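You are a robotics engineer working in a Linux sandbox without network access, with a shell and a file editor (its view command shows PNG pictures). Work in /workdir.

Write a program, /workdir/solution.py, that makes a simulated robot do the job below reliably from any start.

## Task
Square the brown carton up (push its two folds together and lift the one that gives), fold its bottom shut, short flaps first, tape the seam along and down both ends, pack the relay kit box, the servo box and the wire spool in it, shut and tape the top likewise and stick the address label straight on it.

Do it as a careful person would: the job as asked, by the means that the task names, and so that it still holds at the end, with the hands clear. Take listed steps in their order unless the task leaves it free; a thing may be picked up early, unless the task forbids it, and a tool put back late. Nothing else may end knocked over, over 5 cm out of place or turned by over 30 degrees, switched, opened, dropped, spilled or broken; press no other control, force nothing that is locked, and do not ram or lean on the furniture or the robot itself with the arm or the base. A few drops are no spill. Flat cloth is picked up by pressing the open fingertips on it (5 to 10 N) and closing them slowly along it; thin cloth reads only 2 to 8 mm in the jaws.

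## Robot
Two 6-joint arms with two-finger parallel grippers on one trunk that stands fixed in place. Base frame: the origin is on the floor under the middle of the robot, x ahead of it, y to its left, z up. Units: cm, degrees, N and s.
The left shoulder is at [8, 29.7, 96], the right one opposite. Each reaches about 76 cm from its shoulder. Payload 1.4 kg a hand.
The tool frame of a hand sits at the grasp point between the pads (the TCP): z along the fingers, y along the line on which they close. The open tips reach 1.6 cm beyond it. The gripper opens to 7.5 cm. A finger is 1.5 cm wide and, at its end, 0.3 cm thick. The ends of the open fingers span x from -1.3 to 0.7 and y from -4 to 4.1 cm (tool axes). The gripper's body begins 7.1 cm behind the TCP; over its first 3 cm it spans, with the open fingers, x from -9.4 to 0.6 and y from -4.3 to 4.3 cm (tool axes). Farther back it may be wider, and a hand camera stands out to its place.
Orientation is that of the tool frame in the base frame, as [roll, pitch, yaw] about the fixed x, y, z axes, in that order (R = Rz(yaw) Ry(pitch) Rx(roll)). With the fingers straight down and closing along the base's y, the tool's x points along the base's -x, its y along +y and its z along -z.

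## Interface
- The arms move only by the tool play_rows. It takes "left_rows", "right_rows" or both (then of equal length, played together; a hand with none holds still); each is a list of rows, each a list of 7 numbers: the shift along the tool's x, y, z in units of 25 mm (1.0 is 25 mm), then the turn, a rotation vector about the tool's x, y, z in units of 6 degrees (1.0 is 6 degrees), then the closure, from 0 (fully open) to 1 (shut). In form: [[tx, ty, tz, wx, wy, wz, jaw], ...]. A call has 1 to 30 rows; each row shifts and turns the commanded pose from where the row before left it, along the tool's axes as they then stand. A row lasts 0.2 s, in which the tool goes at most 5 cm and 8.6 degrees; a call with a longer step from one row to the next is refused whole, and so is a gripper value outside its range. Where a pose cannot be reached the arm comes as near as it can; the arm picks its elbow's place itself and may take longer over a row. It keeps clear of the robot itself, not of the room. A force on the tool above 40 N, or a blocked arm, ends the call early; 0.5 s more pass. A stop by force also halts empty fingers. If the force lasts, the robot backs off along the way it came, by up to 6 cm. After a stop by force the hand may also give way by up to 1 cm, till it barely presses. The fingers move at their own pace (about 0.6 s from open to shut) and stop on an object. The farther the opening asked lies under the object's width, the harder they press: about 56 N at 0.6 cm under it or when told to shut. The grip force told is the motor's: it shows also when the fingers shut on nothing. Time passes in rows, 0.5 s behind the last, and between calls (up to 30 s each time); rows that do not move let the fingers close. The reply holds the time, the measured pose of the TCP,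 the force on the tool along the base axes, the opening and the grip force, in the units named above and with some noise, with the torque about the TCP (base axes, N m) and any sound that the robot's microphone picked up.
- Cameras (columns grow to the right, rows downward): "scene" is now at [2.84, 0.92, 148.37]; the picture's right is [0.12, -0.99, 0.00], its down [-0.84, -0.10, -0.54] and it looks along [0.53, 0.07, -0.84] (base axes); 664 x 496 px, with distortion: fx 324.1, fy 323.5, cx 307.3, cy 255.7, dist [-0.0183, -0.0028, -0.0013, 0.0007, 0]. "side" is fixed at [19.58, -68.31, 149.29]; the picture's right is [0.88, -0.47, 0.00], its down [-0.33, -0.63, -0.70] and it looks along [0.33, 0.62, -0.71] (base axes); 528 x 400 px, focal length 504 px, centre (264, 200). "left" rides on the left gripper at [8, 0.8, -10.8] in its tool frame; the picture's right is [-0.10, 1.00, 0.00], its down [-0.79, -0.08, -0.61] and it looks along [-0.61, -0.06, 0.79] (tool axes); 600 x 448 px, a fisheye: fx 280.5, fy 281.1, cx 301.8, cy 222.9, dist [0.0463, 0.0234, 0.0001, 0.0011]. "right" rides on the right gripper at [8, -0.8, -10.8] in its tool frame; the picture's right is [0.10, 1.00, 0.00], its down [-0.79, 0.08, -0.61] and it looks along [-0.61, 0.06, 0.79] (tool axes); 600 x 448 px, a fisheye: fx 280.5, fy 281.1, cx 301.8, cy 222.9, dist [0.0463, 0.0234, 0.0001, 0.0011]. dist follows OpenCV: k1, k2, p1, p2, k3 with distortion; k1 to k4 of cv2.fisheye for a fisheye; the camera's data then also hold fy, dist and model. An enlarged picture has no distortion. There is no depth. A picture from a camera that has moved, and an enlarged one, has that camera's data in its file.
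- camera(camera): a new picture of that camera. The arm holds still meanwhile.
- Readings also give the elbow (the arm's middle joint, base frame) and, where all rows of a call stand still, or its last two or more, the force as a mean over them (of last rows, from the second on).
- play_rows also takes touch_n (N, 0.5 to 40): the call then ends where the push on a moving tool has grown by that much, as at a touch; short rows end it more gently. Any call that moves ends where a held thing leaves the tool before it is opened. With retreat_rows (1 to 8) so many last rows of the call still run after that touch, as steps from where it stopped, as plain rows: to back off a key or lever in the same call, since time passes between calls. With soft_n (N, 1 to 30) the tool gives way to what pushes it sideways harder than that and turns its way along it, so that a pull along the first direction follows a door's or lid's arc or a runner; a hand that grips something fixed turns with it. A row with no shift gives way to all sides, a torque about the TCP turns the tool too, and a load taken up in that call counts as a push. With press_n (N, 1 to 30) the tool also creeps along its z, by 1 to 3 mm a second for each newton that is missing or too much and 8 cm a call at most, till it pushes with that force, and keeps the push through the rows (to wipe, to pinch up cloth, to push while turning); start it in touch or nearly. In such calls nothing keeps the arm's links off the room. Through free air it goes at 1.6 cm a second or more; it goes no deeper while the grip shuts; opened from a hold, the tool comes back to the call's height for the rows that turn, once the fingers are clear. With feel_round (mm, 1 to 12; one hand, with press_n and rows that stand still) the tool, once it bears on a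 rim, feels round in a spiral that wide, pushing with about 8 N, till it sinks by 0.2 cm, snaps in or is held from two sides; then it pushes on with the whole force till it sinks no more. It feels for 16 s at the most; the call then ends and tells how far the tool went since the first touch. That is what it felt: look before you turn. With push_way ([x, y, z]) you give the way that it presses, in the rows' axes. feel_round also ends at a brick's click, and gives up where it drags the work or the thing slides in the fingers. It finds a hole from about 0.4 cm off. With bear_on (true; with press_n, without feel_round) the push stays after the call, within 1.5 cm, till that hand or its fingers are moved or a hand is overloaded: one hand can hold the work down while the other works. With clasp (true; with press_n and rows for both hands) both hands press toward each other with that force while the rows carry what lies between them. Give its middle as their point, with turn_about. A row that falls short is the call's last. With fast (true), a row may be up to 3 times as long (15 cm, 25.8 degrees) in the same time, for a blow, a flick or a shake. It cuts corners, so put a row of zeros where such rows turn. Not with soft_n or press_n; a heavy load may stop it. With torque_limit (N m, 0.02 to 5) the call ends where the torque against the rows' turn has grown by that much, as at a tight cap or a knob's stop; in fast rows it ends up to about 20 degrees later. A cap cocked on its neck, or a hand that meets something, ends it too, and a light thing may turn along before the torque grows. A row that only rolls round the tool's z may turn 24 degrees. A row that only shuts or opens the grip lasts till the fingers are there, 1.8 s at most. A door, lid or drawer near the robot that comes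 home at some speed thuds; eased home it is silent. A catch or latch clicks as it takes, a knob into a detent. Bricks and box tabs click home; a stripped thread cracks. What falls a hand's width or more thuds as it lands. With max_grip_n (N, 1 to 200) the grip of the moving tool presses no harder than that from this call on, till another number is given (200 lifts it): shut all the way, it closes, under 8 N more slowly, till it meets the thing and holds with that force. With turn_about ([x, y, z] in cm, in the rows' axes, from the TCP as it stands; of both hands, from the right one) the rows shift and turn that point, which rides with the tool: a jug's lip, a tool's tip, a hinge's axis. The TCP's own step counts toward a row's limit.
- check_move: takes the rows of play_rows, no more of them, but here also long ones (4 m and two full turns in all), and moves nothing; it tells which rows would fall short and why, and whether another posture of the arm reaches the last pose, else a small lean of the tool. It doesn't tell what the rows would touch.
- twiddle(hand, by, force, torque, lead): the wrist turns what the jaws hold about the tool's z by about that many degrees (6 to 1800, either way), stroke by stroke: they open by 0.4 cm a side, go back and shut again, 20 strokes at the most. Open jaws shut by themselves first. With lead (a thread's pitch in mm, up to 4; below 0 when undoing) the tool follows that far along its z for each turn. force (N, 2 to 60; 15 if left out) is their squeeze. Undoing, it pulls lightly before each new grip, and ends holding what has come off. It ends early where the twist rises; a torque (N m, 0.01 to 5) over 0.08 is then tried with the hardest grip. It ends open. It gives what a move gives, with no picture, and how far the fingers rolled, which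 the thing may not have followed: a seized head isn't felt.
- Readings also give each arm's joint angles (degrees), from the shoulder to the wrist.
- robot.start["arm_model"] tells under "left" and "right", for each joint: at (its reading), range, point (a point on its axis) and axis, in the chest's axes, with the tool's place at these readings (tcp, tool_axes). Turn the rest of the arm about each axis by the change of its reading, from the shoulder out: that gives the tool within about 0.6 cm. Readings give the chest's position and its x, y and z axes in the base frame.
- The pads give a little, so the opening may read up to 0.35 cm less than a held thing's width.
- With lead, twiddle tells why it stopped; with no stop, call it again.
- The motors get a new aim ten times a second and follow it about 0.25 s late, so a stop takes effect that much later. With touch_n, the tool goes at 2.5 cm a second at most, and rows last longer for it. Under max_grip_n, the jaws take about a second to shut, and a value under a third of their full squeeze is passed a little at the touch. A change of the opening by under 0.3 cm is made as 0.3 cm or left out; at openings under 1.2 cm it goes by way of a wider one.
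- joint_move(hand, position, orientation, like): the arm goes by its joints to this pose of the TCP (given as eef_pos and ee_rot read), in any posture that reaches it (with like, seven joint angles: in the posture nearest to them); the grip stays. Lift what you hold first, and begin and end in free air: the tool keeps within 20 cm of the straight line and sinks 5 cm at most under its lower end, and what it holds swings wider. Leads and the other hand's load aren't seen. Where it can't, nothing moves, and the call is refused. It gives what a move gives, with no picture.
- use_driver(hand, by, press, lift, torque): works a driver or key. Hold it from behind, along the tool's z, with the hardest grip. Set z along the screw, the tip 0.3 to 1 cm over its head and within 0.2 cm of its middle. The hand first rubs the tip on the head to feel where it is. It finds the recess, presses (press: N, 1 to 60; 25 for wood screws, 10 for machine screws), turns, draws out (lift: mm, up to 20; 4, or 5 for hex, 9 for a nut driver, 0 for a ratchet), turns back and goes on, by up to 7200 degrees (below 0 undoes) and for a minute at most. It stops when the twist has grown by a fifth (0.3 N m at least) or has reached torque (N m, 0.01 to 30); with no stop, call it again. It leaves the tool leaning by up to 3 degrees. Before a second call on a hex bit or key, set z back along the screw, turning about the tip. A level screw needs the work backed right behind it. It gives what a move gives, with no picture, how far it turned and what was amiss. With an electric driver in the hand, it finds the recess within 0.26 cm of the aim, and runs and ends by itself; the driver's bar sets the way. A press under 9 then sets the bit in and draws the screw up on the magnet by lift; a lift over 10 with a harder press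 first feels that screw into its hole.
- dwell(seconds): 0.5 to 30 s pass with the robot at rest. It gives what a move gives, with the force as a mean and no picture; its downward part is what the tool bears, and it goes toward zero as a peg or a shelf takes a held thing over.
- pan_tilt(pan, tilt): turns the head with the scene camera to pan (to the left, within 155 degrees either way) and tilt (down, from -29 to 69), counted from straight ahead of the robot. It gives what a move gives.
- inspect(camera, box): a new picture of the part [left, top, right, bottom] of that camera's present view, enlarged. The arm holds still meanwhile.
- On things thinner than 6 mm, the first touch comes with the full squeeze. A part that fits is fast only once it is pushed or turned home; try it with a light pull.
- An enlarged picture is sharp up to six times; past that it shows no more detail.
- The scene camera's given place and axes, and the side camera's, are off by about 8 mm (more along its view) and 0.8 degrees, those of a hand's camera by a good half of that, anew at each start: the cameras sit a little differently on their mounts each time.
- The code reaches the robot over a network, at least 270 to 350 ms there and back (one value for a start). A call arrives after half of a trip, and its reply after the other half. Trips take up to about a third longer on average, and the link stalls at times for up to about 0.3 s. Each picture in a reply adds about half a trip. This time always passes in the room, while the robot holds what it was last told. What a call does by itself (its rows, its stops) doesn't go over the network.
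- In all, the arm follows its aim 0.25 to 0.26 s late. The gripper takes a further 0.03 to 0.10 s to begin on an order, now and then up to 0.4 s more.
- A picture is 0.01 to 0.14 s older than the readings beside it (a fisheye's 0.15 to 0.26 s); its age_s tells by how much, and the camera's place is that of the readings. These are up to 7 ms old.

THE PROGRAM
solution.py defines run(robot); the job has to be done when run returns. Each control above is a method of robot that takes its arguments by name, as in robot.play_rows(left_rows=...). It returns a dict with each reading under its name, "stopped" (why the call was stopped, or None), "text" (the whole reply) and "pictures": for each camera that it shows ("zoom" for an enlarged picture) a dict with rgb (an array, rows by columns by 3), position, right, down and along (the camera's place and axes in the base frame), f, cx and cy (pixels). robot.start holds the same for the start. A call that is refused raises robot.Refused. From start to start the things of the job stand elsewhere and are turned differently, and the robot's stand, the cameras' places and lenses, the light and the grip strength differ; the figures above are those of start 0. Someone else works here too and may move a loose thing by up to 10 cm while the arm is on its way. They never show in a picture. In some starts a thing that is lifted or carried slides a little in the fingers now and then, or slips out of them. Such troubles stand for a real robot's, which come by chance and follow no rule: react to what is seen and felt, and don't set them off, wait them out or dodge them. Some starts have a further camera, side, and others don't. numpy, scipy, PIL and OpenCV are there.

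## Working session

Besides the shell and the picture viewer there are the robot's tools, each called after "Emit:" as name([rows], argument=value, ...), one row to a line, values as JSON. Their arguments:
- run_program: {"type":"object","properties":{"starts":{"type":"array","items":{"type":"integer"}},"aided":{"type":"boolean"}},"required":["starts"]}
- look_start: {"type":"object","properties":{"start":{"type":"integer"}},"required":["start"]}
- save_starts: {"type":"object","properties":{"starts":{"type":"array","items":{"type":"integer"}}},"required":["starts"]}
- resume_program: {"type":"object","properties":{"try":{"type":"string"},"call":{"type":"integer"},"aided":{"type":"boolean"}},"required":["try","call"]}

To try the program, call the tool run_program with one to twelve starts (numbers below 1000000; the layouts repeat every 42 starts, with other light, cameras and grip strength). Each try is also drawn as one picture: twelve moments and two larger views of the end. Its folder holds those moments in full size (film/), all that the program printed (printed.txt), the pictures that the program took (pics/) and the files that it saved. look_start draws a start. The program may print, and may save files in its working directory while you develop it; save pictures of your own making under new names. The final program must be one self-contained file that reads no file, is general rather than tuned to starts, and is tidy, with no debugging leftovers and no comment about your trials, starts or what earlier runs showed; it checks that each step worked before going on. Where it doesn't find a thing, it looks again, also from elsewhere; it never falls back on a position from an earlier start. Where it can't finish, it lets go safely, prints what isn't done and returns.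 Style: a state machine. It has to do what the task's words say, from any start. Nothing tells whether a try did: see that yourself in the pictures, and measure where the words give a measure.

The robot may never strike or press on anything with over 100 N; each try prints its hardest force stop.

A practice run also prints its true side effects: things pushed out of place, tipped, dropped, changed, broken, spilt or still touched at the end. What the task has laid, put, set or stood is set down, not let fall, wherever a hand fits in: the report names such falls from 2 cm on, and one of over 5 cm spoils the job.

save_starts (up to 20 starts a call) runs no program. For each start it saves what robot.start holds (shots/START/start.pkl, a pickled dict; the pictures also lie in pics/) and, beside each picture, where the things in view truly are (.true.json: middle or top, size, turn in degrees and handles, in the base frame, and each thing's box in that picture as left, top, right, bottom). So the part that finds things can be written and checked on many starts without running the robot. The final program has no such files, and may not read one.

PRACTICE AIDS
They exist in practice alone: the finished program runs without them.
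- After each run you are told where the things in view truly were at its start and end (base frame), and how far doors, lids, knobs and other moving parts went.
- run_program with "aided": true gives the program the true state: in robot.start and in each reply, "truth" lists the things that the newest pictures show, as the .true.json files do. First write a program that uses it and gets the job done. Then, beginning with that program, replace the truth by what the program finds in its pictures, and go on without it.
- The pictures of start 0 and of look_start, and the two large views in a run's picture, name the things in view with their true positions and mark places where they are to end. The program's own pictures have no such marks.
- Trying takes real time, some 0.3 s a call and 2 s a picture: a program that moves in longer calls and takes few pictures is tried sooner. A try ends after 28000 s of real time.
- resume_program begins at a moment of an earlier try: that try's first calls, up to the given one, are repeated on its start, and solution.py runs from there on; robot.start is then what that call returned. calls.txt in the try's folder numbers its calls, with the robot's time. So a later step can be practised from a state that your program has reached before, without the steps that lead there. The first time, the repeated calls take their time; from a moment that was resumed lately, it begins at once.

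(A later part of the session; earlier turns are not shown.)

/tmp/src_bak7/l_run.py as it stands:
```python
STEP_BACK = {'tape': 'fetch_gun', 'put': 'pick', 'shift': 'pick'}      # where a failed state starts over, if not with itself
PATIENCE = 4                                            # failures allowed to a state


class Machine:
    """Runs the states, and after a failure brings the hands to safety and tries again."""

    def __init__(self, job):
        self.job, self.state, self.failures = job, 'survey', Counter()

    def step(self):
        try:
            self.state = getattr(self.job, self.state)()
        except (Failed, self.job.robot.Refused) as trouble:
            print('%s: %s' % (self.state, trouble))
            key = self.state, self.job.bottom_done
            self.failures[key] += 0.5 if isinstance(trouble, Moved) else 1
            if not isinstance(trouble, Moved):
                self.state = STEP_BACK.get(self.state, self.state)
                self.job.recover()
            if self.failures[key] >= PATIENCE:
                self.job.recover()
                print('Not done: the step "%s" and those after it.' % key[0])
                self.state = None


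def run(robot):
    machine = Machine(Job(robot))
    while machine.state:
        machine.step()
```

```bash
cd /workdir; cat src/k_job.py
```

```text
# ---------------------------------------------------------------- the job

SQUARING_PLACE, FLAP_PLACE, TAPING_PLACE = vec(44, -12, -90), vec(39, -4, -90), vec(42, -15, -49)
TIPPING_PLACE, PACKING_PLACE = vec(44, -10, -90), {LEFT: vec(38, -1, -130), RIGHT: vec(38, -2, -50)}


class Job(Worker):
    """The state machine: each state does one step, checks it and names the next state."""

    def __init__(self, robot):
        super().__init__(robot)
        self.bottom_done, self.packer, self.label_roll = False, LEFT, None

    def survey(self):
        self.raise_arms()
        shots = self.eyes.calibrate()
        found = {}
        for name, finder in {'carton': find_flat, **FINDERS}.items():
            found[name] = next((place for place in map(finder, shots) if place is not None), None)
            if found[name] is None:
                raise Failed('the %s is not to be seen' % name)
        self.carton = Carton(found.pop('carton'), 90, 2)
        self.room.places.update(found)
        shot = max(shots, key=lambda shot: shot.axes[2] @ unit(self.carton.centre - shot.origin))
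        known = shot.outline(self.room.boxes()[1:] + [self.carton.hull(), PLATE], 1.2)
        self.room.edge = edge = find_edge(shot, self.carton.centre, known)
        left = rz(edge[2])[:2, 1]
        wall = max([place[:2] @ left + 12 for place in found.values()] + [vec(x, 43) @ left for x in (-15, 15)])
        self.room.places['wall'] = np.r_[edge[:2] + wall * left, edge[2]]
        leaflet = find_leaflet(shot, edge, known)
        if leaflet is not None:
            self.room.places['leaflet'] = leaflet
        self.packer = LEFT if np.mean([found[name][1] for name in ITEMS]) > 0 else RIGHT
        self.look()
        return 'square_up'

    # -- squaring up

    def square_up(self):
        flat, room = self.carton, self.room
        if flat.corner > 30:
            return 'stand_up'
        plan = plan_squaring(room, flat) if abs(wrap(flat.place[2] + 90)) < 70 else None
        if not plan or plan.score < 0.5:
            _, way = first_good(stations(room, flat, SQUARING_PLACE),
                                lambda goal: weakest(plan_drag(room, flat, goal), lambda: plan_squaring(room, goal)), 1.3)
            if way and (not plan or way.score > plan.score + 0.3):
                self.drag(way)
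                return 'square_up'
        if not plan:
            raise Failed('there is no room to square the carton up')
        self.lift_fold(plan)
        if self.carton.corner < 30:
            raise Failed('the carton stayed flat')
        return 'stand_up'

    def lift_fold(self, plan):
        arms, flat = self.arms, self.carton
        along, R = flat.R[:, 0], {hand: plan.poses[hand][0][1] for hand in HANDS}
        tips = {hand: plan.poses[hand][0][0] + R[hand] @ TIP for hand in HANDS}
        arms.travel({hand: tip_at(tips[hand] + 5 * Z, R[hand]) for hand in HANDS}, 1)
        self.still_there()
        arms.follow([{hand: tip_at(tips[hand] + 1.8 * Z, R[hand]) for hand in HANDS}], step=1.2)
        for hand in HANDS:
            arms.shift(hand, -3.3 * Z, step=0.3, touch_n=10)
            tips[hand][2] = arms.point(hand)[2]
        table, hover = tips[RIGHT][2], 0.55
        for inward in (0, 1, 2, 3, 3.7):
            arms.play({RIGHT: between(arms.aim[RIGHT], tip_at(tips[RIGHT] - inward * along + hover * Z, R[RIGHT]), 2)})
            hover += 0.6 * (table + 0.3 - arms.point(RIGHT)[2])
        tips = {LEFT: arms.point(LEFT), RIGHT: vec(*arms.point(RIGHT)[:2], table + hover)}

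        def push(force, tip):
            goals = {LEFT: pressing(LEFT, tip_at(tips[LEFT], R[LEFT]), 0.7 * force * along - 3 * Z),
                     RIGHT: pressing(RIGHT, tip_at(tip, R[RIGHT]), -force * along)}
            return {hand: between(arms.aim[hand], goal, max(4, steps_between(arms.aim[hand], goal, 1.5, 4))) for hand, goal in goals.items()}

        def span():
            return (arms.point(RIGHT) - arms.point(LEFT)) @ along

        arms.play(push(6, tips[RIGHT]))
        shut, fold = span(), tips[RIGHT]
        for force in (6, 12, 17, 22, 27, 32):
            if not arms.play(push(force, fold + 0.8 * Z)) or span() < shut - 3:
                break
            LOG('ramp', force, shut - span(), arms)
        for angle, force in ((6, 14), (15, 10), (30, 7), (45, 6)):
            arms.play(push(force, fold_arc(flat, fold, [angle])[0]))
            LOG('arc', angle, shut - span(), arms)
        opened = span() < shut - 2.7
        if opened:
            for angle, force in ((60, 5), (75, 4), (90, 3), (100, 2), (107, 2)):
                arms.play(push(force, fold_arc(flat, fold, [angle])[0]))
            arms.wait(30)
        back = fold_arc(flat, fold, (90, 75, 60, 45) if opened else (30, 15, 6))
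        arms.line(RIGHT, *[tip_at(tip + 0.6 * along, R[RIGHT]) for tip in back], step=1)
        arms.follow([{LEFT: tip_at(tips[LEFT] + 2.5 * (Z - 0.7 * along), R[LEFT]),
                      RIGHT: tip_at(back[-1] + 2 * along + 5 * Z, R[RIGHT])}], step=1.5)
        self.raise_arms()
        self.look(flat.but(corner=60, place=flat.place - np.r_[along[:2] * (1 + WIDTH / 2 * (1 - cos(60))), 0]), flat)

    def drag(self, plan):
        """Slides the flat carton under two fingertips."""
        def above(step, height):
            return {hand: (poses[step][0] + height * Z, poses[step][1]) for hand, poses in plan.poses.items()}

        self.arms.travel(above(0, 4), 1)
        self.still_there()
        self.arms.follow([above(0, 0.5)], step=1)
        self.arms.follow([{hand: pressing(hand, pose, -7 * Z) for hand, pose in above(k, 0).items()} for k in range(4)], step=0.8)
        self.arms.follow([above(3, 0.5), above(3, 4)], step=1)
        self.raise_arms()
        self.look(plan.goal, self.carton)

    def stand_up(self):
        """Tips the lying carton so that its working end is on top."""
        if self.carton.tilt:
            tube = self.carton
            ideal = vec(*FLAP_PLACE[:2], tube.place[2] / 2 - 45)
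            _, plan = first_good(stations(self.room, tube.but(tilt=0), ideal, 60), lambda c: plan_raising(self.room, tube, c), 1.2)
            if not plan:
                raise Failed('there is no room to stand the carton up')
            self.by_flaps(plan)
        if self.carton.tilt:
            raise Failed('the carton did not stand up')
        return 'pick' if self.bottom_done else 'true_up'

    def true_up(self):
        """Bends the corner creases past square until the tube stays square."""
        for seconds in (4, 15, 30):
            off = self.carton.corner - 90
            if abs(off) < 5:
                break
            corner = WIDEST_CORNER + 3 if off < 0 else 60 - off / 2
            plan = self.bring(FLAP_PLACE, lambda c: plan_shear(self.room, c, corner), 0.3, 60)
            self.by_flaps(plan, 7, seconds)
        if abs(self.carton.corner - 90) > 9:
            raise Failed('the carton will not stay square')
        return 'fold_short'

    # -- folding and taping

    def fold_short(self):
        """Folds both short flaps in and pinches them against their walls till they set."""
        for _ in range(2):
            if self.carton.flaps[SHORT].min() > 85 or self.carton.flaps[LONG].max() > 30:
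                return 'fold_long'
            plan = self.bring(FLAP_PLACE, lambda c: plan_short(self.room, c), 0.7)
            self.approach(plan, 1 - PINCH_OPEN / 7.5)
            self.play(plan, range(1, 5), step=1.2)
            self.arms.grip(HANDS, 1 - PINCH_SHUT / 7.5)
            self.arms.wait(30)
            self.arms.grip(HANDS, 1 - PINCH_OPEN / 7.5)
            self.play(plan, [5], step=1.5)
            self.raise_arms()
            self.look(self.carton.folded(SHORT, 90), refolded=True)
        if self.carton.flaps[SHORT].min() < 75:
            raise Failed('a short flap springs back too far')
        return 'fold_long'

    def fold_long(self):
        """Folds one long flap down and holds it till it sets, while the other hand backs the carton."""
        if self.carton.flaps[LONG].min() > 44:
            return 'fetch_gun'
        self.bring(TAPING_PLACE, lambda c: weakest(plan_tape(self.room, c), lambda: plan_long(self.room, c)))
        walls, arms = facing_walls(self.carton, LONG), self.arms
        hand = RIGHT if self.carton.flaps[walls[RIGHT]] <= 44 else LEFT
        poses = plan_long(self.room, self.carton).poses
        arc, backing = poses[hand][:6], poses[OTHER[hand]][6]
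        off = backing[0] + 2 * self.carton.outward(walls[OTHER[hand]]), backing[1]
        arms.travel({hand: arc[0], OTHER[hand]: off}, 1)
        self.still_there()
        arms.line(OTHER[hand], backing, step=0.7)
        force = vec(0, 4, 0)
        for angle in (*range(0, 91, 10), 90):
            axes = self.carton.folded([walls[hand]], angle).axes[4 + walls[hand]] * vec(1, -1, 1)
            tip = flap_arc(self.carton, walls[hand], [angle], LONG_RADIUS)[0]
            arms.line(hand, pressing(hand, tip_at(tip, arc[0][1]), axes @ force), step=0.6)
            force = np.clip(force + 3.5 * (tip - arms.point(hand)) @ axes, (-5, 2, -3), (5, 20, 6))
        arms.wait(25)
        arms.line(OTHER[hand], off, step=0.7)
        arms.line(hand, *arc[:0:-1], step=1.2)
        self.raise_arms()
        self.look(self.carton.folded([walls[hand]], 52), refolded=True)
        if self.carton.flaps[walls[hand]] <= 44:
            raise Failed('a long flap springs back too far')
        return 'fold_long'

    def fetch_gun(self):
        self.find('gun')
        self.bring(TAPING_PLACE, lambda c: plan_tape(self.room, c), 0.3)
        for _ in range(3):
            plan = plan_gun_grasp(self.room, self.carton, self.room.places['gun'], WORK_GRIP)
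            if plan and plan.score > 0.6:
                self.take_gun(WORK_GRIP)
                self.arms.line(RIGHT, laden(plan.poses[RIGHT][2], WORK_GRIP), step=1.5)
                return 'tape'
            parking = plan_gun_parking(self.room, self.carton)
            if parking is not None:
                self.move_gun(parking)
        raise Failed('the gun cannot be taken in hand')

    def tape(self):
        """The left hand holds the flaps down while the gun runs up the far end, along the seam and down the near end."""
        arms, plan = self.arms, plan_tape(self.room, self.carton)
        if not plan:
            raise Failed('there is no room to tape the carton')
        shut, left = self.carton.folded(WALLS, 90), plan.poses[LEFT]
        stroke = Stroke(arms, self.eyes, shut)
        arms.travel({RIGHT: stroke.command(*GUN_COURSE[0])})
        self.check_hold(RIGHT)
        stroke.go(*GUN_COURSE[0])
        stroke.sight()
        arms.travel({LEFT: left[0]}, 0)
        self.still_there()
        arms.line(LEFT, left[1], step=0.6)
        arms.line(LEFT, left[2], pressing(LEFT, left[2], -18 * Z), step=0.4, jaw=0.35, jaws_over=(0, 0.5))
        if arms.point(LEFT)[2] > shut.on_top(0, 0)[2] + 2:
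            raise Failed('the long flaps do not close')
        level = stroke.up_far_end()
        arms.line(LEFT, left[2], left[1], step=0.6)
        arms.line(LEFT, left[3], step=1, jaw=1)
        arms.line(LEFT, pressing(LEFT, left[4], -15 * Z), step=0.5)
        finished = stroke.down_near_end(level)
        arms.line(LEFT, left[4], left[3], step=0.6)
        self.raise_arms(LEFT)
        self.set_down(RIGHT)
        self.raise_arms()
        if taped_share(self.look(shut), self.carton) < 0.9 or not finished:
            self.carton = self.carton.folded(LONG, 60)
            raise Failed('the tape is not laid all along')
        return 'return_gun' if self.bottom_done else 'turn_over'

    def turn_over(self):
        """Lays the carton on its side, open end toward the robot."""
        if self.carton.tilt == 0:
            self.by_clasp(self.bring(TIPPING_PLACE, lambda c: abs(c.place[2] + 90) < 25 and plan_clasp(self.room, c, c.but(tilt=-90)), 0.7))
        if self.carton.tilt != -90:
            raise Failed('the carton did not tip over')
        self.carton, self.bottom_done = self.carton.other_end(), True
        return 'stand_up'

    # -- packing

    def unpacked(self):
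        return next((name for name in ITEMS if name not in self.carton.contents), None)

    def take_item(self, name, plan, grip):
        (hand, poses), = plan.poses.items()
        self.take_up(hand, name, grip, poses, grip_width(name, grip))
        self.arms.line(hand, poses[2], step=1.5)
        return hand

    def pick(self):
        name, hand = self.unpacked(), self.packer
        if name is None:
            return 'fold_short'
        self.find(name)
        if not packing_picks(self.room, None, name, hand):
            return 'shift'
        self.carton = self.carton.facing(PACKING_PLACE[hand][2])
        if slots_for(self.carton, name)[0, 1] < 0:
            return 'turn_round'
        plan = self.bring(PACKING_PLACE[hand], lambda c: plan_item(self.room, c, name, hand), 0.3)
        self.take_item(name, plan, plan.goal)
        return 'put'

    def turn_round(self):
        """Turns the carton so that the next slot comes to the side away from the packing arm, where the hand has room."""
        ideals = [PACKING_PLACE[self.packer] + angle * Z for angle in (180, -180, 140, -140, 110, -110)]
        goals = [goal for ideal in ideals for goal in stations(self.room, self.carton, ideal, 0)[:4]]
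        _, plan = first_good(goals, lambda goal: plan_carry(self.room, self.carton, goal))
        if not plan:
            raise Failed('there is no room to turn the carton round')
        self.by_flaps(plan)
        return 'pick'

    def shift(self):
        """Sets a thing that lies badly for packing down in a better spot."""
        name = self.unpacked()
        plan = self.bring(PACKING_PLACE[self.packer], lambda c: plan_shift(self.room, c, name, self.packer), 0.1)
        grip, spot = plan.goal
        self.set_down(self.take_item(name, plan, grip), spot)
        self.raise_arms()
        return 'pick'

    def put(self):
        (hand, (name, grip, _)), = self.held.items()
        plan = plan_put(self.room, self.carton, name, hand, grip)
        if not plan:
            raise Failed('there is no room for the %s in the carton' % name)
        self.approach(plan, None)
        self.check_hold(hand)
        self.eyes.from_hand(hand)
        self.play(plan, range(1, 5), step=1)
        self.play(plan, [5], step=0.6)
        self.eyes.from_hand(hand)
        self.let_go(hand, self.arms.opening(hand) + LET_GO)
        self.play(plan, range(4, -1, -1), step=1.2)
        return 'check_in'

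    def check_in(self):
        """Looks into the carton for the thing that was handled last."""
        name = self.unpacked()
        self.raise_arms()
        seen = find_inside(self.look(), self.carton, name)
        if seen is not None:
            slot = min(slots_for(self.carton, name), key=lambda slot: np.linalg.norm(slot - seen))
            self.carton = self.carton.but(contents={**self.carton.contents, name: slot if np.linalg.norm(slot - seen) < 3.5 else seen})
        return 'pick'

    # -- finishing

    def return_gun(self):
        self.find('gun')
        for _ in range(3):
            place = self.room.places['gun']
            if np.linalg.norm(placed(ROLL, place) - placed(ROLL, self.gun_home)) < 2 and abs(wrap(place[2] - self.gun_home[2])) < 10:
                return 'peel'
            self.move_gun(self.gun_home)
        raise Failed('the gun is not back in its place')

    def peel(self):
        self.find('label')
        plan, arms = self.bring(TAPING_PLACE, lambda c: plan_label(self.room, c), 0.4), self.arms
        arms.travel({LEFT: plan.poses[LEFT][0]}, 0.35)
        self.eyes.from_hand(LEFT)
        self.play(plan, (1, 2), step=0.5)
        self.eyes.from_hand(LEFT)
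        arms.grip([LEFT], 1)
        self.play(plan, (3, 4, 5), step=0.5)
        self.eyes.from_hand(LEFT)
        self.label_roll, arms.load[LEFT] = plan.goal, LABEL_BALLS * vec(1, np.sign(plan.poses[LEFT][0][1][2, 1]), 1, 1)
        return 'stick'

    def stick(self):
        arms, plan = self.arms, plan_stick(self.room, self.carton, self.label_roll)
        if not plan:
            raise Failed('there is no room to stick the label on')
        left, right = plan.poses[LEFT], plan.poses[RIGHT]
        arms.travel({LEFT: left[0]})
        self.still_there()
        self.eyes.close_up(arms.point(LEFT), 12)
        self.eyes.from_hand(LEFT)
        arms.line(LEFT, *left[1:5], step=0.5)
        self.eyes.close_up(arms.point(LEFT), 12)
        arms.load[LEFT] = ()
        arms.travel({RIGHT: right[4]}, 1)
        arms.line(RIGHT, right[5], pressing(RIGHT, right[5], -6 * Z), step=0.5)
        arms.line(LEFT, left[5], step=0.15, jaw=0.84, jaws_over=(0, 1))
        arms.line(LEFT, *left[6:], step=0.5)
        self.eyes.from_hand(LEFT)
        arms.line(RIGHT, right[5], right[4], step=0.7)
        self.raise_arms(LEFT)
        for x in (0, -4):
            spot = right[5][0] + (x - PINNING[5][0]) * self.carton.R[:, 0], right[5][1]
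            arms.line(RIGHT, (spot[0] + 3 * Z, spot[1]), step=1.5)
            arms.line(RIGHT, spot, pressing(RIGHT, spot, -6 * Z), spot, (spot[0] + 3 * Z, spot[1]), step=0.5)
        return 'check_label'

    def check_label(self):
        self.raise_arms()
        label = find_stuck_label(self.look(), self.carton)
        if label is None:
            raise Failed('the label is not to be seen on the carton')
        print('Done.' if abs(label[2]) < 10 else 'Not done: the label is %.0f degrees askew.' % abs(label[2]))
        return None
```

```bash
cd /workdir; cat src/j_worker.py src/l_run.py
```

```text
# ---------------------------------------------------------------- what all steps share

RAISED = vec(0, -10, 60, 35, 90, 0)                     # joint angles that leave the table in view
FINDERS = {'gun': find_gun, 'label': find_label, **{name: lambda shot, name=name: find_item(shot, name) for name in ITEMS}}
Held = namedtuple('Held', 'name grip place')            # the place is where it can be set down


class Worker:
    """Looks at the carton and the things, moves the carton, and takes up and sets down things."""

    def __init__(self, robot):
        self.robot, self.room, self.carton, self.held = robot, Room(), None, {}
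        self.gun_home, self.doubted = None, np.zeros(3)
        self.arms = Arms(robot, lambda: self.room.boxes() + (self.carton.panels() if self.carton else []))
        self.eyes = Eyes(robot, self.arms)

    def raise_arms(self, *hands):
        goals = {hand: forward(hand, RAISED)[2:] for hand in hands or HANDS}
        far = {hand: goal for hand, goal in goals.items() if np.linalg.norm(goal[0] - self.arms.aim[hand][0]) > 3}
        if far:
            self.arms.travel(far)
        for hand in goals:
            self.arms.resettle(hand)

    def look(self, *guesses, refolded=False):
        """Finds how the carton stands, close to a guess if it can, else by a search of the table; returns the picture."""
        guesses = guesses or (self.carton,)
        for attempt in range(4):
            centre = guesses[0].centre
            fit = CartonFit(self.eyes.close_up(centre, 24), centre)
            seen = max((fit.best(guess, guess.loose_flaps(refolded)) for guess in guesses), key=fit.score)
            if fit.doubt(seen) < 0.2 and np.linalg.norm(seen.centre - centre) < 6:
                self.carton = seen
                return fit.shot
            self.raise_arms()
            pan = heading(centre) + (0, 25, -25, 0)[attempt]
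            guesses = (seen,) if fit.doubt(seen) < 0.2 else find_carton(self.eyes.turn_head(pan, 57), self.carton) or guesses
        raise Failed('the carton is not to be made out')

    def still_there(self):
        """Looks again when the hands have come near, as the carton may have been moved meanwhile."""
        before = self.carton
        fit = CartonFit(self.eyes.close_up(before.centre, 24), before.centre)
        seen = fit.best(before, rigid=True)
        if np.abs(seen.points - before.points)[WALLS].max() > 1.3 and fit.score(seen) > fit.score(before) + 15:
            self.carton = seen
            raise Moved('the carton has been moved')

    def find(self, name):
        """Looks for a thing where it was last seen, then all round."""
        self.raise_arms()
        rough = self.room.places.get(name)
        for pan in (None, 0, 40, -40, 70, -70):
            if pan is not None:
                rough = FINDERS[name](self.eyes.turn_head(pan, 57))
            if rough is not None:
                middle = placed(ROLL * 0.7 if name == 'gun' else 3 * Z, rough)
                place = FINDERS[name](self.eyes.close_up(middle, 19 if name == 'gun' else 14))
                if place is not None or pan is not None:
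                    self.room.places[name] = rough if place is None else place
                    return
        last = self.room.places.get(name)
        if last is None or not self.eyes.turn_head(heading(last), 57).hides(self.carton.hull(), placed(3 * Z, last)):
            raise Failed('the %s is not to be seen' % name)

    def close_look(self, hand, name):
        """How far a thing lies from where it is thought to be, as the hand above it sees it."""
        shot, place = self.eyes.from_hand(hand), self.room.places[name]
        seen = find_handle(shot, place) if name == 'gun' else find_item(shot, name)
        if seen is not None and np.linalg.norm(seen[:2] - place[:2]) < 2.5:
            return np.r_[seen[:2] - place[:2], 0]
        doubted, self.doubted = self.doubted, place
        if np.linalg.norm(doubted[:2] - place[:2]) > 1:
            raise Moved('the %s has been moved' % name)
        return np.zeros(3)

    # -- moving the carton

    def approach(self, plan, jaw):
        self.arms.travel({hand: poses[0] for hand, poses in plan.poses.items()}, jaw)
        self.still_there()

    def play(self, plan, steps, **options):
        return self.arms.follow([{hand: poses[k] for hand, poses in plan.poses.items()} for k in steps], **options)

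    def by_flaps(self, plan, pause=None, seconds=0):
        """Takes hold of flaps, goes through the plan and lets go."""
        hands, count, before = list(plan.poses), len(next(iter(plan.poses.values()))), self.carton
        self.approach(plan, 0.5 if before.tilt == 0 else 0.07)
        self.play(plan, [1], step=1.2)
        if before.tilt:
            self.play(plan, [2], step=0.5, jaws=dict.fromkeys(hands, 0.75), jaws_over=(0, 1))
        held = self.arms.grip(hands, 1) > 0.1
        if held:
            self.play(plan, range(2, pause or count - 1), step=1.5)
            if pause:
                self.arms.wait(seconds)
                self.play(plan, range(pause, count - 1), step=1.5)
            self.carton = plan.goal
        self.arms.grip(hands, 0.55)
        self.play(plan, [-1 if held else 0], step=1.5)
        self.raise_arms(*hands)
        self.look(*((self.carton, before) if before.tilt else ()))
        if not held:
            raise Failed('the flap was missed')

    def by_clasp(self, plan):
        """Carries the carton between the fingertips."""
        self.approach(plan, 1)
        self.play(plan, [1], step=0.6)
        courses = [{hand: poses[k] for hand, poses in plan.poses.items()} for k in range(1, len(plan.poses[LEFT]) - 1)]
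        force = 9 if self.carton.flaps[4:].min() > 80 or self.carton.flaps[:4].min() > 80 else 4
        self.arms.follow([{hand: pressing(hand, pose, force * unit(poses[OTHER[hand]][0] - pose[0])) for hand, pose in poses.items()}
                          for poses in courses], step=1)
        self.carton = plan.goal
        self.play(plan, [-2, -1], step=0.6)
        self.raise_arms()
        self.look()

    def bring(self, ideal, plan, good=1.0, spread=30):
        """Takes the standing carton to a place where `plan` can be done, if it isn't at one, and returns that plan."""
        for attempt in range(4):
            self.carton = self.carton.facing(ideal[2])
            made = plan(self.carton)
            if attempt == 3 or made and made.score >= good:
                break
            _, way = first_good(stations(self.room, self.carton, ideal, spread),
                                lambda goal: weakest(plan_move(self.room, self.carton, goal), lambda: plan(goal)), good + 0.4)
            if not way and not made:
                halfway = self.carton.toward(self.carton.but(place=ideal), 0.5)
                _, way = first_good(stations(self.room, self.carton, halfway.place, 10), lambda goal: plan_move(self.room, self.carton, goal))
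            if not way or made and made.score > way.score - 0.3:
                break
            (self.by_flaps if len(way.poses) == 1 else self.by_clasp)(way)
            good = min(good, way.score / 2)
        if not made:
            raise Failed('there is no room to work on the carton')
        return made

    # -- taking up and setting down

    def take_up(self, hand, name, grip, poses, width):
        """Goes down through the first two poses and shuts the jaws on a thing of that width."""
        arms = self.arms
        arms.travel({hand: poses[0]}, 0.2 if name == 'gun' else 0)
        off = self.close_look(hand, name)
        arms.line(hand, *[(p + off, R) for p, R in poses[:2]], step=1)
        if abs(arms.grip([hand], 1) - width) > 0.7:
            arms.grip([hand], 0)
            arms.line(hand, poses[0], step=1.5)
            raise Failed('the %s was missed' % name)
        self.held[hand] = Held(name, grip, self.room.places.pop(name) + off)
        arms.load[hand] = in_tool(grip, GUN_BALLS + vec(0, 0, 0, 1.5) if name == 'gun' else item_balls(name))

    def let_go(self, hand, opening):
        self.arms.grip([hand], max(0, 1 - opening / 7.5))
        self.arms.load[hand] = ()
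        return self.held.pop(hand)

    def check_hold(self, hand):
        if self.arms.opening(hand) < 1:
            raise Failed('the %s has slipped from the hand' % self.let_go(hand, 7.5).name)

    def take_gun(self, grip):
        place = self.room.places['gun']
        grasp = gun_grasp(place, grip)
        self.take_up(RIGHT, 'gun', grip, [backed(grasp, 7), grasp], 2 * HANDLE[1])
        self.gun_home = place if self.gun_home is None else self.gun_home
        self.arms.line(RIGHT, laden(gun_grasp(self.held[RIGHT].place, grip, 3), grip), step=0.7)

    def lay_gun(self, place):
        """Lowers the gun from just above a place, until the table bears it, and lets go."""
        grip = self.held[RIGHT].grip
        self.arms.line(RIGHT, laden(gun_grasp(place, grip, 2.5), grip), step=1)
        self.check_hold(RIGHT)
        self.arms.line(RIGHT, laden(gun_grasp(place, grip), grip, 0.5), gun_grasp(place, grip, -0.2), step=0.4)
        self.let_go(RIGHT, 6)
        self.room.places['gun'] = place
        self.arms.line(RIGHT, backed(gun_grasp(place, grip), 7), step=1.5)

    def move_gun(self, goal):
        plan = plan_gun_move(self.room, self.carton, self.room.places['gun'], goal)
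        if not plan:
            raise Failed('there is no room to move the gun')
        self.take_gun(plan.goal)
        self.arms.line(RIGHT, *[laden(pose, plan.goal) for pose in plan.poses[RIGHT][2:-2]], step=1.2)
        self.lay_gun(goal)
        self.find('gun')

    def set_down(self, hand, place=None):
        """Sets down what a hand holds, at a place or else where it was taken from."""
        name, grip, home = self.held[hand]
        place = home if place is None else place
        if name == 'gun':
            self.arms.travel({RIGHT: laden(gun_grasp(place, grip, 7), grip)})
            self.lay_gun(place)
        else:
            plan = plan_pick(self.room, self.carton, name, hand, grip, place)
            if not plan:
                raise Failed('there is no room to set the %s down' % name)
            self.arms.travel({hand: plan.poses[hand][2]})
            self.check_hold(hand)
            self.arms.line(hand, plan.poses[hand][1], step=0.7)
            self.let_go(hand, 7.5)
            self.room.places[name] = place
            self.arms.line(hand, plan.poses[hand][0], step=1.5)

    def recover(self):
        """Takes the push off the work, lifts the hands, sets down what they hold and looks at the carton."""
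        arms = self.arms
        low = {hand: arms.pose(hand) for hand in HANDS if arms.point(hand)[2] < TABLE + 24}
        if RIGHT in low and RIGHT in self.held and self.held[RIGHT].name == 'gun':
            low[RIGHT] = laden(low[RIGHT], self.held[RIGHT].grip)
        if low:
            on_flaps = {hand: 0.7 for hand in low if 0.15 < arms.opening(hand) < 0.6}
            arms.follow([low], step=0.7, jaws=on_flaps)
            arms.follow([{hand: (p + 7 * Z, R) for hand, (p, R) in low.items()}], step=1)
        for hand in list(self.held):
            self.check_hold(hand)
            self.set_down(hand)
        self.raise_arms()
        if self.carton:
            self.look(refolded=True)


class Stroke:
    """Runs the gun's roller over the carton: x counts toward its far end and z from its top."""

    def __init__(self, arms, eyes, carton):
        self.arms, self.eyes, self.carton = arms, eyes, carton
        self.side, self.aside, self.heard = 0.0, 0.0, ''        # aside: how far the roller is beside its reading

    def roller(self):
        return self.arms.point(RIGHT, in_tool(WORK_GRIP, ROLLER))

    def sight(self):
        """Sees by how much the roller is off the seam beyond what the arm's readings tell."""
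        off = find_roller(self.eyes.close_up(self.roller(), 14), self.roller(), self.arms.pose(RIGHT)[1] @ WORK_GRIP.R[2])
        if off is not None:
            self.side += self.aside - off @ self.carton.R[:, 1]
            self.aside = off @ self.carton.R[:, 1]

    def command(self, x, z, steepness, push=(0, 0)):
        pose = laden(gun_pose(self.carton, x, self.side, z, steepness), WORK_GRIP)
        return pressing(RIGHT, pose, self.carton.R @ vec(push[0], 0, push[1]), in_tool(WORK_GRIP, ROLLER))

    def go(self, x, z, steepness, push=(0, 0), step=0.5):
        """Goes there, pushing along x and z with so many newtons, and returns the x and z that it got to."""
        if not self.arms.line(RIGHT, self.command(x, z, steepness, push), step=step):
            raise Failed('the gun is held up')
        self.heard += ''.join(re.findall('heard:.*', self.arms.reply['text']))
        x, y, z = (self.roller() - self.carton.on_top(0, 0)) @ self.carton.R
        self.side = np.clip(self.side - 0.35 * np.clip(y + self.aside, -1, 1), -3, 3)
        return x, z

    def up_far_end(self):
        for push in (7, 10):
            self.go(15, -TAPE_DOWN, FAR_WALL, step=1)
            self.go(14, -TAPE_DOWN, FAR_WALL)
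            x, _ = self.go(12, -TAPE_DOWN, FAR_WALL, (-push, 0))
            wall, _ = self.go(x, -1, FAR_WALL, (-push, 0))
            if 'rip' in self.heard:
                break
        else:
            raise Failed('the tape does not stick')
        for height in np.arange(-0.6, 3, 0.4):
            x, z = self.go(wall, height, FAR_WALL, (min(1.5 * height - 3.5, -2.5), 0))
            if x < wall - 1.3:
                break
        _, z = self.go(min(x, wall - 2), z, FAR_WALL - 2, (0, -7))
        z = self.along([7], [86], z)
        self.sight()
        return self.along((5, 3), (82, FIRST_STRETCH), z)

    def along(self, places, slopes, z):
        """Rolls along the top, each step pressing anew from the height that it has found."""
        for x, steepness in zip(places, slopes):
            _, z = self.go(x, z, steepness, (0, -8), 0.7)
        return z

    def down_near_end(self, z):
        level, edge = self.along(np.linspace(1, -7, 5), np.linspace(FIRST_STRETCH, NEAR_WALL, 6)[1:], z), -7
        for along in np.arange(-8, -16, -0.5):
            x, z = self.go(along, level, NEAR_WALL, (0, -8 if along > -10 else -7))
            edge = x if z > level - 0.25 else edge
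            if z < level - 0.8:
                break
        for push in (7, 10):
            self.go(edge - 2.4, level - 2.6, NEAR_WALL)
            self.heard = ''
            wall, _ = self.go(edge - 1.6, level - 2.8, NEAR_WALL, (push, 0))
            self.go(wall, level - 1.7 - TAPE_DOWN, NEAR_WALL, (push, 0))
            if 'rip' in self.heard:
                break
        stuck = 'rip' in self.heard
        for steepness in (40, 48, CUTTING, CUTTING + 8):
            if 'snap' not in self.heard:
                self.go(wall, level - 1.7 - TAPE_DOWN, steepness, (5, 0))
        for x, z, steepness in GUN_COURSE[-2:]:
            self.go(x, z, steepness, step=1)
        return stuck and 'snap' in self.heard


STEP_BACK = {'tape': 'fetch_gun', 'put': 'check_in', 'shift': 'pick', 'turn_round': 'pick', 'fold_long': 'fold_short'}
PATIENCE, MOST_VISITS = 4, 24                           # failures allowed to a state, and how often it may run at all


class Machine:
    """Runs the states. After a failure it brings the hands to safety and starts that state, or the one before, over."""

    def __init__(self, job):
        self.job, self.state, self.upset = job, 'survey', False
        self.failures, self.visits = Counter(), Counter()

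    def step(self):
        key = self.state, self.job.bottom_done
        self.visits[key] += 1
        if self.failures[key] >= PATIENCE or self.visits[key] > MOST_VISITS:
            return self.give_up()
        try:
            if self.upset:
                self.job.recover()
                self.upset = False
            self.state = getattr(self.job, self.state)()
        except Moved as change:
            print('%s: %s' % (self.state, change))
        except Exception as trouble:
            print('%s: %s' % (self.state, trouble))
            self.failures[key] += 1
            self.state, self.upset = STEP_BACK.get(self.state, self.state), True

    def give_up(self):
        print('Not done: the step "%s" and those after it.' % self.state)
        self.state = None
        for action in (self.job.recover, lambda: self.job.arms.grip(HANDS, 0)):
            try:
                action()
            except Exception as trouble:
                print('While letting go: %s' % trouble)


def run(robot):
    machine = Machine(Job(robot))
    while machine.state:
        machine.step()
```

```bash
cd /workdir; cat src/c_motion.py src/h_plans.py
```

```text
# ---------------------------------------------------------------- moving the arms

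class Arms:
    """Keeps the commanded poses, plans ways round obstacles and plays them as rows."""

    def __init__(self, robot, obstacles):
        self.robot, self.obstacles, self.reply = robot, obstacles, robot.start
        self.aim = {hand: self.pose(hand) for hand in HANDS}
        self.jaw = {hand: 0.0 for hand in HANDS}
        self.load = {hand: () for hand in HANDS}
        self.astray = set()                             # hands whose commanded pose is only roughly known
        self.random = np.random.default_rng(0)

    def pose(self, hand):
        R = Rotation.from_euler('xyz', self.reply[hand + '_ee_rot'], degrees=True).as_matrix()
        return np.array(self.reply[hand + '_eef_pos']), R

    def point(self, hand, local=TIP):
        p, R = self.pose(hand)
        return p + R @ local

    def opening(self, hand):
        return self.reply[hand + '_grip_width']

    def balls(self, hand):
        return arm_balls(hand, inverse(hand, *self.pose(hand))[0], self.opening(hand), self.load[hand])

    def play(self, paths, jaws=None, jaws_over=(0, 0), **options):
        """Plays lists of poses for one or both hands; the jaws change over the given share of them.

        Returns whether every row ran."""
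        count = max(len(path) for path in paths.values())
        before, rows = dict(self.jaw), {}
        self.jaw.update(jaws or {})
        for hand, path in paths.items():
            path = list(zip(*nearest_pose(hand, inverse(hand, *map(np.array, zip(*path)))[0])))
            paths[hand] = path = [self.aim[hand]] + path + path[-1:] * (count - len(path))
            jaw = np.interp(np.arange(1, count + 1) / count, np.add(jaws_over, [-1e-6, 0]), [before[hand], self.jaw[hand]])
            rows[hand] = [[*map(float, a[1].T @ (b[0] - a[0]) / 2.5), *map(float, rotvec(a[1].T @ b[1]) / 6), float(j)]
                          for a, b, j in zip(path, path[1:], jaw)]
            self.aim[hand] = path[-1]
        for first in range(0, count, 30):
            self.reply = self.robot.play_rows(**{h + '_rows': r[first:first + 30] for h, r in rows.items()}, **options)
            if self.reply['stopped'] or 'out of reach' in self.reply['text']:
                self.astray.update(paths)
                self.aim.update({hand: self._stop_on(hand, path, first) for hand, path in paths.items()})
                return False
        return True

    def _stop_on(self, hand, path, first):
        """Where on its path the commanded pose of a hand stands after a call that ended early."""
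        touch = re.search(r'on the row (\d+)', self.reply['stopped'] or '')
        short = re.search(r'(\w+) hand out of reach.*?row (\d+).*?short by ([\d.]+) cm', self.reply['text'])
        if touch:
            row = min(first + int(touch[1]), len(path) - 1)
            start, end = path[max(0, row - 4)][0], path[row][0]
            return start + unit(end - start) * ((self.pose(hand)[0] - start) @ unit(end - start)), path[row][1]
        if short and not self.reply['stopped']:
            a, b = path[first + int(short[2]) - 1:][:2]
            lag = float(short[3]) / max(np.linalg.norm(b[0] - a[0]), 0.1) if short[1] == hand else 0
            return [a, *between(a, b, 10)][round(10 * max(1 - lag, 0))]
        return self.pose(hand)

    def follow(self, stations, step=2.5, jaws=None, **options):
        """Goes in straight lines through stations, each a dict of poses for the hands that move."""
        last, paths = dict(self.aim), {hand: [] for hand in stations[0]}
        for station in stations:
            count = max(steps_between(last[hand], station[hand], step, 3 * min(step, 2.5)) for hand in paths)
            for hand in paths:
                paths[hand] += between(last[hand], station[hand], count)
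            last = station
        return self.play(paths, jaws, **options)

    def line(self, hand, *poses, jaw=None, **options):
        return self.follow([{hand: pose} for pose in poses], jaws=None if jaw is None else {hand: jaw}, **options)

    def shift(self, hand, by, **options):
        return self.line(hand, (self.aim[hand][0] + by, self.aim[hand][1]), **options)

    def grip(self, hands, jaw, **options):
        """Opens or shuts the jaws of hands at rest; returns the narrowest opening."""
        for _ in range(2):
            if self.play({hand: [self.aim[hand]] * 4 for hand in hands}, dict.fromkeys(hands, jaw), **options):
                break
        return min(self.opening(hand) for hand in hands)

    def wait(self, seconds):
        self.reply = self.robot.dwell(seconds=seconds)

    def resettle(self, hand):
        """Makes the commanded pose of a hand in free air known again."""
        if hand in self.astray:
            p, R = self.aim[hand]
            self.reply = self.robot.joint_move(hand=hand, position=p.tolist(), like=np.insert(inverse(hand, p, R)[0], 2, 0).tolist(),
                                               orientation=Rotation.from_matrix(R).as_euler('xyz', degrees=True).tolist())
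            self.astray.discard(hand)

    def travel(self, goals, jaw=None, room=2.0):
        """Takes hands to poses by ways that keep clear of everything: together where they can, else one after the other."""
        for _ in range(3):
            paths = {hand: self._path(hand, goal, jaw, room) for hand, goal in goals.items()}
            count = max(len(path) for path in paths.values())
            if len(paths) == 2:
                balls = [arm_balls(hand, np.array([inverse(hand, *pose)[0] for pose in path + path[-1:] * (count - len(path))]),
                                   7.5, self.load[hand])[:, ::2] for hand, path in paths.items()]
                if ball_gap(*balls).min() < 4:
                    for hand, goal in goals.items():
                        self.travel({hand: goal}, jaw, room)
                    return
            late = 1 - 2 / max(count, 2)
            if self.play(paths, None if jaw is None else dict.fromkeys(goals, jaw), (late, late)):
                return
            room += 1
        raise Failed('an arm is blocked')

    def _path(self, hand, goal, jaw, room):
        opening = self.opening(hand) if jaw is None else max(self.opening(hand), 7.5 * (1 - jaw))
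        end, spare = inverse(hand, *goal)
        if spare < 0:
            raise Failed('a pose is out of reach')
        way, path = self._find_way(hand, inverse(hand, *self.aim[hand])[0], end, opening, room), []
        for a, b in zip(way, way[1:]):
            count = max(1, int(np.abs(np.radians(b - a) * LEVERS).max() / 6))
            while True:
                poses = list(zip(*forward(hand, np.linspace(a, b, count + 1))[2:]))
                if all(steps_between(u, v, 4.2, 8.2) == 1 for u, v in zip(poses, poses[1:])):
                    break
                count += 1 + count // 6
            path += poses[1:] + poses[-1:]
        return path

    def _find_way(self, hand, start, end, opening, room):
        boxes, other = self.obstacles(), self.balls(OTHER[hand])[TIP_BALLS::2] + vec(0, 0, 0, 1)

        def gaps(q):
            balls = arm_balls(hand, q, opening, self.load[hand])
            return np.stack([gap(balls, [box]) for box in boxes] + [gap(balls[..., UP_TO_WRIST, :], BODY), ball_gap(balls, other)], -1)

        def sweep(a, b):
            return np.linalg.norm(np.radians(b - a) * LEVERS, axis=-1)

        ends = [(q, gaps(q) - 0.3) for q in (start, end)]

        def free(a, b):
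            q = np.linspace(a, b, 2 + int(sweep(a, b) / 1.5))
            need = np.minimum(room, np.minimum(*[g + 0.1 * sweep(e, q)[:, None] for e, g in ends]))
            return bool((gaps(q) >= need).all())

        if free(start, end):
            return [start, end]
        trees = [[(start, None)], [(end, None)]]
        for attempt in range(1500):
            tree, opposite = trees[attempt % 2], trees[1 - attempt % 2]
            root = tree[self.random.integers(len(tree))][0]
            target = root + self.random.normal(size=6) * vec(1, 1, 1, 1.5, 1.5, 2) * self.random.uniform(3, 25)
            if attempt < 8:
                p, R = forward(hand, tree[0][0])[2:]
                target = inverse(hand, p + (4 + 2 * attempt) * (Z if attempt % 4 < 2 else -R[:, 2]), R)[0]
            target = np.clip(target, LIMITS[:, 0] + 6, LIMITS[:, 1] - 6)
            target[2], target[4] = max(target[2], 30), np.clip(target[4], 15, 165)
            near = min(tree, key=lambda node: sweep(node[0], target))
            if not free(near[0], target):
                continue
            tree.append((target, near))
            meet = min(opposite, key=lambda node: sweep(node[0], target))
            if free(target, meet[0]):
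                way = self._branch(tree[-1])[::-1] + self._branch(meet)
                way = way[::-1] if attempt % 2 else way
                short = [0]
                while short[-1] < len(way) - 1:
                    here = short[-1]
                    short.append(next(k for k in range(len(way) - 1, here, -1) if k == here + 1 or free(way[here], way[k])))
                return [way[k] for k in short]
        raise Failed('no free way for the %s arm' % hand)

    @staticmethod
    def _branch(node):
        way = []
        while node:
            way.append(node[0])
            node = node[1]
        return way


# ---------------------------------------------------------------- planning the work on the carton

FLAP_BITE = 1.7                                         # the grasp point lies so far inside a flap's edge
PINCH_OPEN, PINCH_SHUT, PINCH_DEPTH = 7.2, 2.1, 3.0
WIDEST_CORNER, SAG = 135, 8


def apply(R, v):
    return (R @ v[..., None])[..., 0]


def stations(room, carton, ideal, spread=30):
    """Free places for the carton, those nearest to the ideal one first."""
    x, y, off = grid(np.arange(29, 66, 3), np.arange(-36, 37, 3), np.arange(-spread, spread + 1, 10))
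    course = ideal[2] + off + np.round(0.5 * (np.degrees(np.arctan2(y, x)) - heading(ideal)))
    model = carton.but(place=vec(0, 0, 0))
    points, feet = (part @ np.swapaxes(rz(course), 1, 2) + np.stack([x, y, 0 * x], -1)[:, None] for part in (model.frame()[::3], model.feet()))
    free = np.minimum(gap(np.insert(points, 3, 0, axis=-1), room.boxes()[1:] + [PLATE]), 3 * room.on_table(feet).min(-1) - 1.5)
    overhang = np.maximum(-room.on_table(points).min(-1), 0)
    cost = np.hypot(x - ideal[0], y - ideal[1]) / 4 + np.abs(off) / 10 + np.maximum(6 - free, 0) / 2 + overhang / 5
    return [carton.but(place=vec(x[k], y[k], course[k])) for k in np.argsort(cost)[:300] if free[k] > 1.5]


def first_good(candidates, plan, good=1.0, patience=40):
    """The first candidate whose plan scores well, or else the best of those tried, with its plan."""
    best = None, None
    for count, candidate in enumerate(candidates):
        made = plan(candidate)
        if made and (not best[1] or made.score > best[1].score):
            best = candidate, made
        if best[1] and best[1].score >= good * (1 - count / patience):
            break
    return best


def fold_arc(flat, tip, angles):
    """The way of a fingertip that lifts the fold which gives, from where it touches."""
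    angles = np.array(angles, float)[:, None]
    return tip[..., None, :] + (WIDTH + 0.2) * ((cos(angles) - 1) * flat.R[:, 0] + np.maximum(sin(angles) - 0.035, 0) * Z)


def plan_squaring(room, flat):
    """The left fingertip stands behind one fold while the right one pushes the other and lifts it.

    The carton gives most easily when the left finger meets the lower board and the right finger the upper one."""
    if room.room_round(flat.but(corner=105)) < 0.5 or PLATE.distance(flat.at(0, 0, DEPTH / 2 + FLAP)) < 8:
        return None
    courses = []
    for hand, tilts, best_tilt in ((LEFT, (29, 33, 39), 33), (RIGHT, (4, 8, 11), 8)):
        s = SIGN[hand]
        off, tilt, lean = grid((-3, -1.5, 0, 1.5, 3), tilts, range(0, 61, 10))
        R = (rz(flat.place[2] + 90) @ rx(-s * tilt) @ ry(-lean) @ DOWN)[:, None]
        tip = placed(np.stack([0 * off - s * (LENGTH + WIDTH + 2.8) / 2, off, 0 * off + 0.2], -1), flat.place)
        way = tip[:, None] + 0 * fold_arc(flat, tip, [0] * 5) if hand == LEFT else fold_arc(flat, tip, (0, 30, 60, 85, 110))
        cost = np.abs(off) / 10 + np.abs(tilt - best_tilt) / 15 + np.abs(lean - 30) / 100
        courses.append(Courses(hand, way - R @ TIP, R, cost).clear(room.boxes()[1:]).clear(room.boxes()[:1], part=BEYOND_FINGERS))
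    return best_pair(*courses, count=4)


def plan_drag(room, flat, goal):
    """Two fingertips press on the flat carton and slide it toward a goal, turning it by 45 degrees at the most."""
    angle = wrap(goal.place[2] - flat.place[2])
    goal = flat.toward(goal.but(place=vec(*goal.place[:2], flat.place[2] + angle)), 1 / np.ceil(abs(angle) / 45 + 0.01))
    course = [flat.toward(goal, share) for share in np.linspace(0, 1, 4)]
    if not room.lets_through(course):
        return None
    pairs = []
    for swing in (0, -25, 25):
        line = heading(flat.centre) / 2 + swing - (goal.place[2] - flat.place[2]) / 2
        courses = []
        for hand in HANDS:
            tips = np.array([c.centre + 9 * SIGN[hand] * rz(line + c.place[2] - flat.place[2]) @ Y for c in course])
            tips[:, 2] = TABLE + 1
            yaw, pitch = grid(range(-90, 91, 15), range(40, 91, 10))
            R = pointing(yaw, pitch)[:, None]
            courses.append(Courses(hand, tips - R @ TIP, R, (90 - pitch) / 100).clear(room.boxes(), part=BEYOND_FINGERS))
        pairs.append(best_pair(*courses, count=8))
    return top(pairs, goal)


def flap_courses(room, hand, carton, course, wall, lift, cost=0.0):
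    """Ways to hold a flap while the carton goes through a course.

    The first and last poses are clear of the flap; the second has it between the jaws, before it bends."""
    off, lean, flip = grid(np.arange(-4.5, 4.6, 1.5) * (1.5 if wall in LONG else 1), range(-75, 76, 15), (0, 180))
    course = [carton, carton] + course + course[-1:]
    axes = np.array([c.axes[4 + wall] for c in course])
    p = np.array([c.middles[4 + wall] for c in course]) + (FLAP / 2 - FLAP_BITE) * axes[..., 2]
    p[1] += (p[2] - p[1]) / 6
    p[0], p[-1] = p[1] + 4.5 * axes[0, :, 2], p[-1] + 4.3 * axes[-1, :, 2]
    p[3:-2, 2] += lift
    axes[:2] = axes[2]
    courses = Courses(hand, p + off[:, None, None] * axes[..., 0], axes @ (ry(lean) @ DOWN @ rz(flip))[:, None],
                      cost + np.abs(lean) / 150 + np.abs(off) / 20, 3.5)
    for step in (2, len(course) // 2, -2):
        courses.clear(course[step].panels([4 + wall]), [step], BEYOND_FINGERS)
        courses.clear(course[step].panels(set(range(12)) - {4 + wall}), [step], slack=0.3)
    return courses.clear(room.boxes())


def plan_carry(room, carton, goal):
    """One hand takes the standing carton by an open flap and turns or slides it to the goal."""
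    course = [carton.toward(goal, share) for share in np.linspace(0, 1, 7)]
    if not room.lets_through(course):
        return None
    walls = [wall for wall in WALLS if carton.flaps[wall] < 30]
    return top((flap_courses(room, hand, carton, course, wall, 0.2).best() for hand in HANDS for wall in walls), goal)


def plan_raising(room, tube, goal):
    """One hand lifts the lying carton by its upper flap, which bends up to meet the slanting hand.

    The carton hangs askew from that flap, so it lands on its near edge, short of the goal, and is then rocked upright."""
    landing = goal.but(tilt=SAG, place=goal.place - np.r_[2.7 * goal.R[:2, 1], 0])
    if room.footing(landing) < 1:
        return None
    plans = []
    for bend in (20, 30, 40, 50):
        course = [tube.toward(landing, share).but(tilt=tilt).folded([2], -SAG)
                  for share, tilt in ((0, 90 - bend + SAG), (0.25, 50), (0.5, 33), (0.8, 18), (1, SAG), (1, SAG))]
        course = [tube.folded([2], -bend), *course, goal]
        if room.lets_through(course):
            plans += [flap_courses(room, hand, tube, course, 2, vec(1, 3, 3, 3, 3, 0.3), bend / 60).best() for hand in HANDS]
    return top(plans, goal)


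def plan_shear(room, carton, corner):
    """The hands hold opposite flaps and shear the tube to the given corner and back to square."""
    pairs = []
    for share in (0.5, 0, 1):
        corners = np.r_[np.linspace(carton.corner, corner, 5), (corner + 90) / 2, 90]
        course = [carton.but(corner=c, place=carton.place - share * (c - carton.corner) * Z) for c in corners]
        if room.lets_through(course):
            pairs += [best_pair(flap_courses(room, LEFT, carton, course, wall, 0.1),
                                flap_courses(room, RIGHT, carton, course, (wall + 2) % 4, 0.1), 12, course[-1])
                      for wall in WALLS if carton.outward(wall)[1] > -0.3]
    return top(pairs)


def flap_arc(carton, wall, angles, radius):
    """Points on the outside of a flap at the given angles."""
    angles, out = np.array(angles, float)[:, None], carton.outward(wall)
    return carton.hinges[4 + wall] + radius * (cos(angles) * Z - sin(angles) * out) + 0.5 * (cos(angles) * out + sin(angles) * Z)


def facing_walls(carton, walls):
    """For each hand the wall that lies on its side."""
    order = sorted(walls, key=lambda wall: -(carton.outward(wall) @ rz(heading(carton.centre) / 2))[1])
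    return dict(zip(HANDS, order))


def plan_short(room, carton):
    """Each open hand folds a short flap in with one finger, then pinches it against its wall."""
    courses = []
    for hand, wall in facing_walls(carton, SHORT).items():
        off, lean, slant, flip = grid(np.arange(-4, 4.1, 1), range(-30, 31, 5), (0, 20, 40), (0, 180))
        frame, out, hinge = carton.axes[wall], carton.outward(wall), carton.hinges[4 + wall]
        pinch = hinge - ((PINCH_OPEN + PINCH_SHUT) / 2 - BOARD) * out
        inner = np.vstack([flap_arc(carton, wall, (-25, 10, 50, 90), 5.5), pinch - PINCH_DEPTH * Z, pinch + 3 * Z])
        R = frame @ rx(-slant[:, None] * vec(1, 1, 0.8, 0.3, 0, 0.3)) @ (ry(lean) @ DOWN @ rz(flip))[:, None]
        outer = R[..., 1] * np.sign(R[..., 1] @ out)[..., None]
        p = inner + PINCH_OPEN / 2 * outer - R @ TIP + off[:, None, None] * frame[:, 0]
        cost = np.abs(off) / 20 + np.abs(lean) / 100 + slant / 200
        courses.append(Courses(hand, p, R, cost, PINCH_OPEN).clear(carton.panels([0, 2, 4, 6]), weight=1.5).clear(room.boxes()))
    return best_pair(*courses, count=10)


LONG_ANGLES, LONG_RADIUS = (-30, 0, 25, 50, 75, 90), 6.0


def plan_long(room, carton):
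    """Each closed hand folds a long flap down; the last pose stands against the wall below that flap."""
    courses = []
    for hand, wall in facing_walls(carton, LONG).items():
        yaw, pitch, roll = grid(range(-180, 180, 15), range(30, 91, 10), range(-105, 106, 15))
        R = pointing(yaw, pitch, roll)[:, None]
        tips = np.vstack([flap_arc(carton, wall, LONG_ANGLES, LONG_RADIUS), flap_arc(carton, wall, [0], -0.3)])
        one = Courses(hand, tips - R @ TIP, R, np.abs(roll) / 500 + 1 + R[:, 0, :, 2] @ unit(carton.outward(wall) + Z))
        for step, angle in ((1, 0), (3, 50), (5, 90), (6, 0)):
            flap = carton.folded(LONG, angle).panels([4 + wall])
            one.clear(flap, [step], FINGERS, 3, 0.35).clear(flap, [step], BEYOND_FINGERS)
        beyond = Box(carton.centre - 11.5 * carton.outward(wall), [30, 10, 40], carton.R)
        courses.append(one.clear([beyond] + room.boxes() + carton.panels(WALLS), part=BEYOND_FINGERS))
    return best_pair(*courses, count=6)


def plan_clasp(room, carton, goal):
    """The fingertips clasp the short walls and carry the carton; the first and last poses stand off the walls."""
    course = [carton.toward(goal, share) for share in np.linspace(0, 1, 7)]
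    if not room.lets_through(course):
        return None
    course = course[:1] * 2 + course + course[-1:] * 2
    frames, lift = np.array([c.R for c in course]), np.r_[0, 0, [1.5] * 7, 0, 0][:, None] * Z
    courses = []
    for hand, wall in facing_walls(carton, SHORT).items():
        side = 2 - wall
        swing, slant, roll = grid(range(-180, 180, 15), (25, 35, 45, 55), range(-180, 180, 30))
        R = frames @ (rx(swing) @ pointing(90 + 90 * side, slant, roll))[:, None]
        off = side * (LENGTH / 2 + BOARD + np.r_[3, np.zeros(9), 3])
        p = np.array([c.at(x, 0, -1) for c, x in zip(course, off)]) + lift - R @ TIP
        one = Courses(hand, p, R, slant / 200).clear(room.boxes())
        for step in (1, 5, 9):
            one.clear([course[step].hull()], [step], BEYOND_FINGERS, slack=0.5)
        courses.append(one)
    return best_pair(*courses, count=6, goal=goal)


def plan_move(room, carton, goal):
    """Moves the standing carton by an open flap, or clasped when it has none."""
    return (plan_carry if carton.flaps[:4].min() < 30 else plan_clasp)(room, carton, goal)


def weakest(main, *others):
    """The main plan, scored by the worst of it and of the others, which are only made when needed."""
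    for other in others:
        other = main and other()
        main = other and main._replace(score=min(main.score, other.score))
    return main
```

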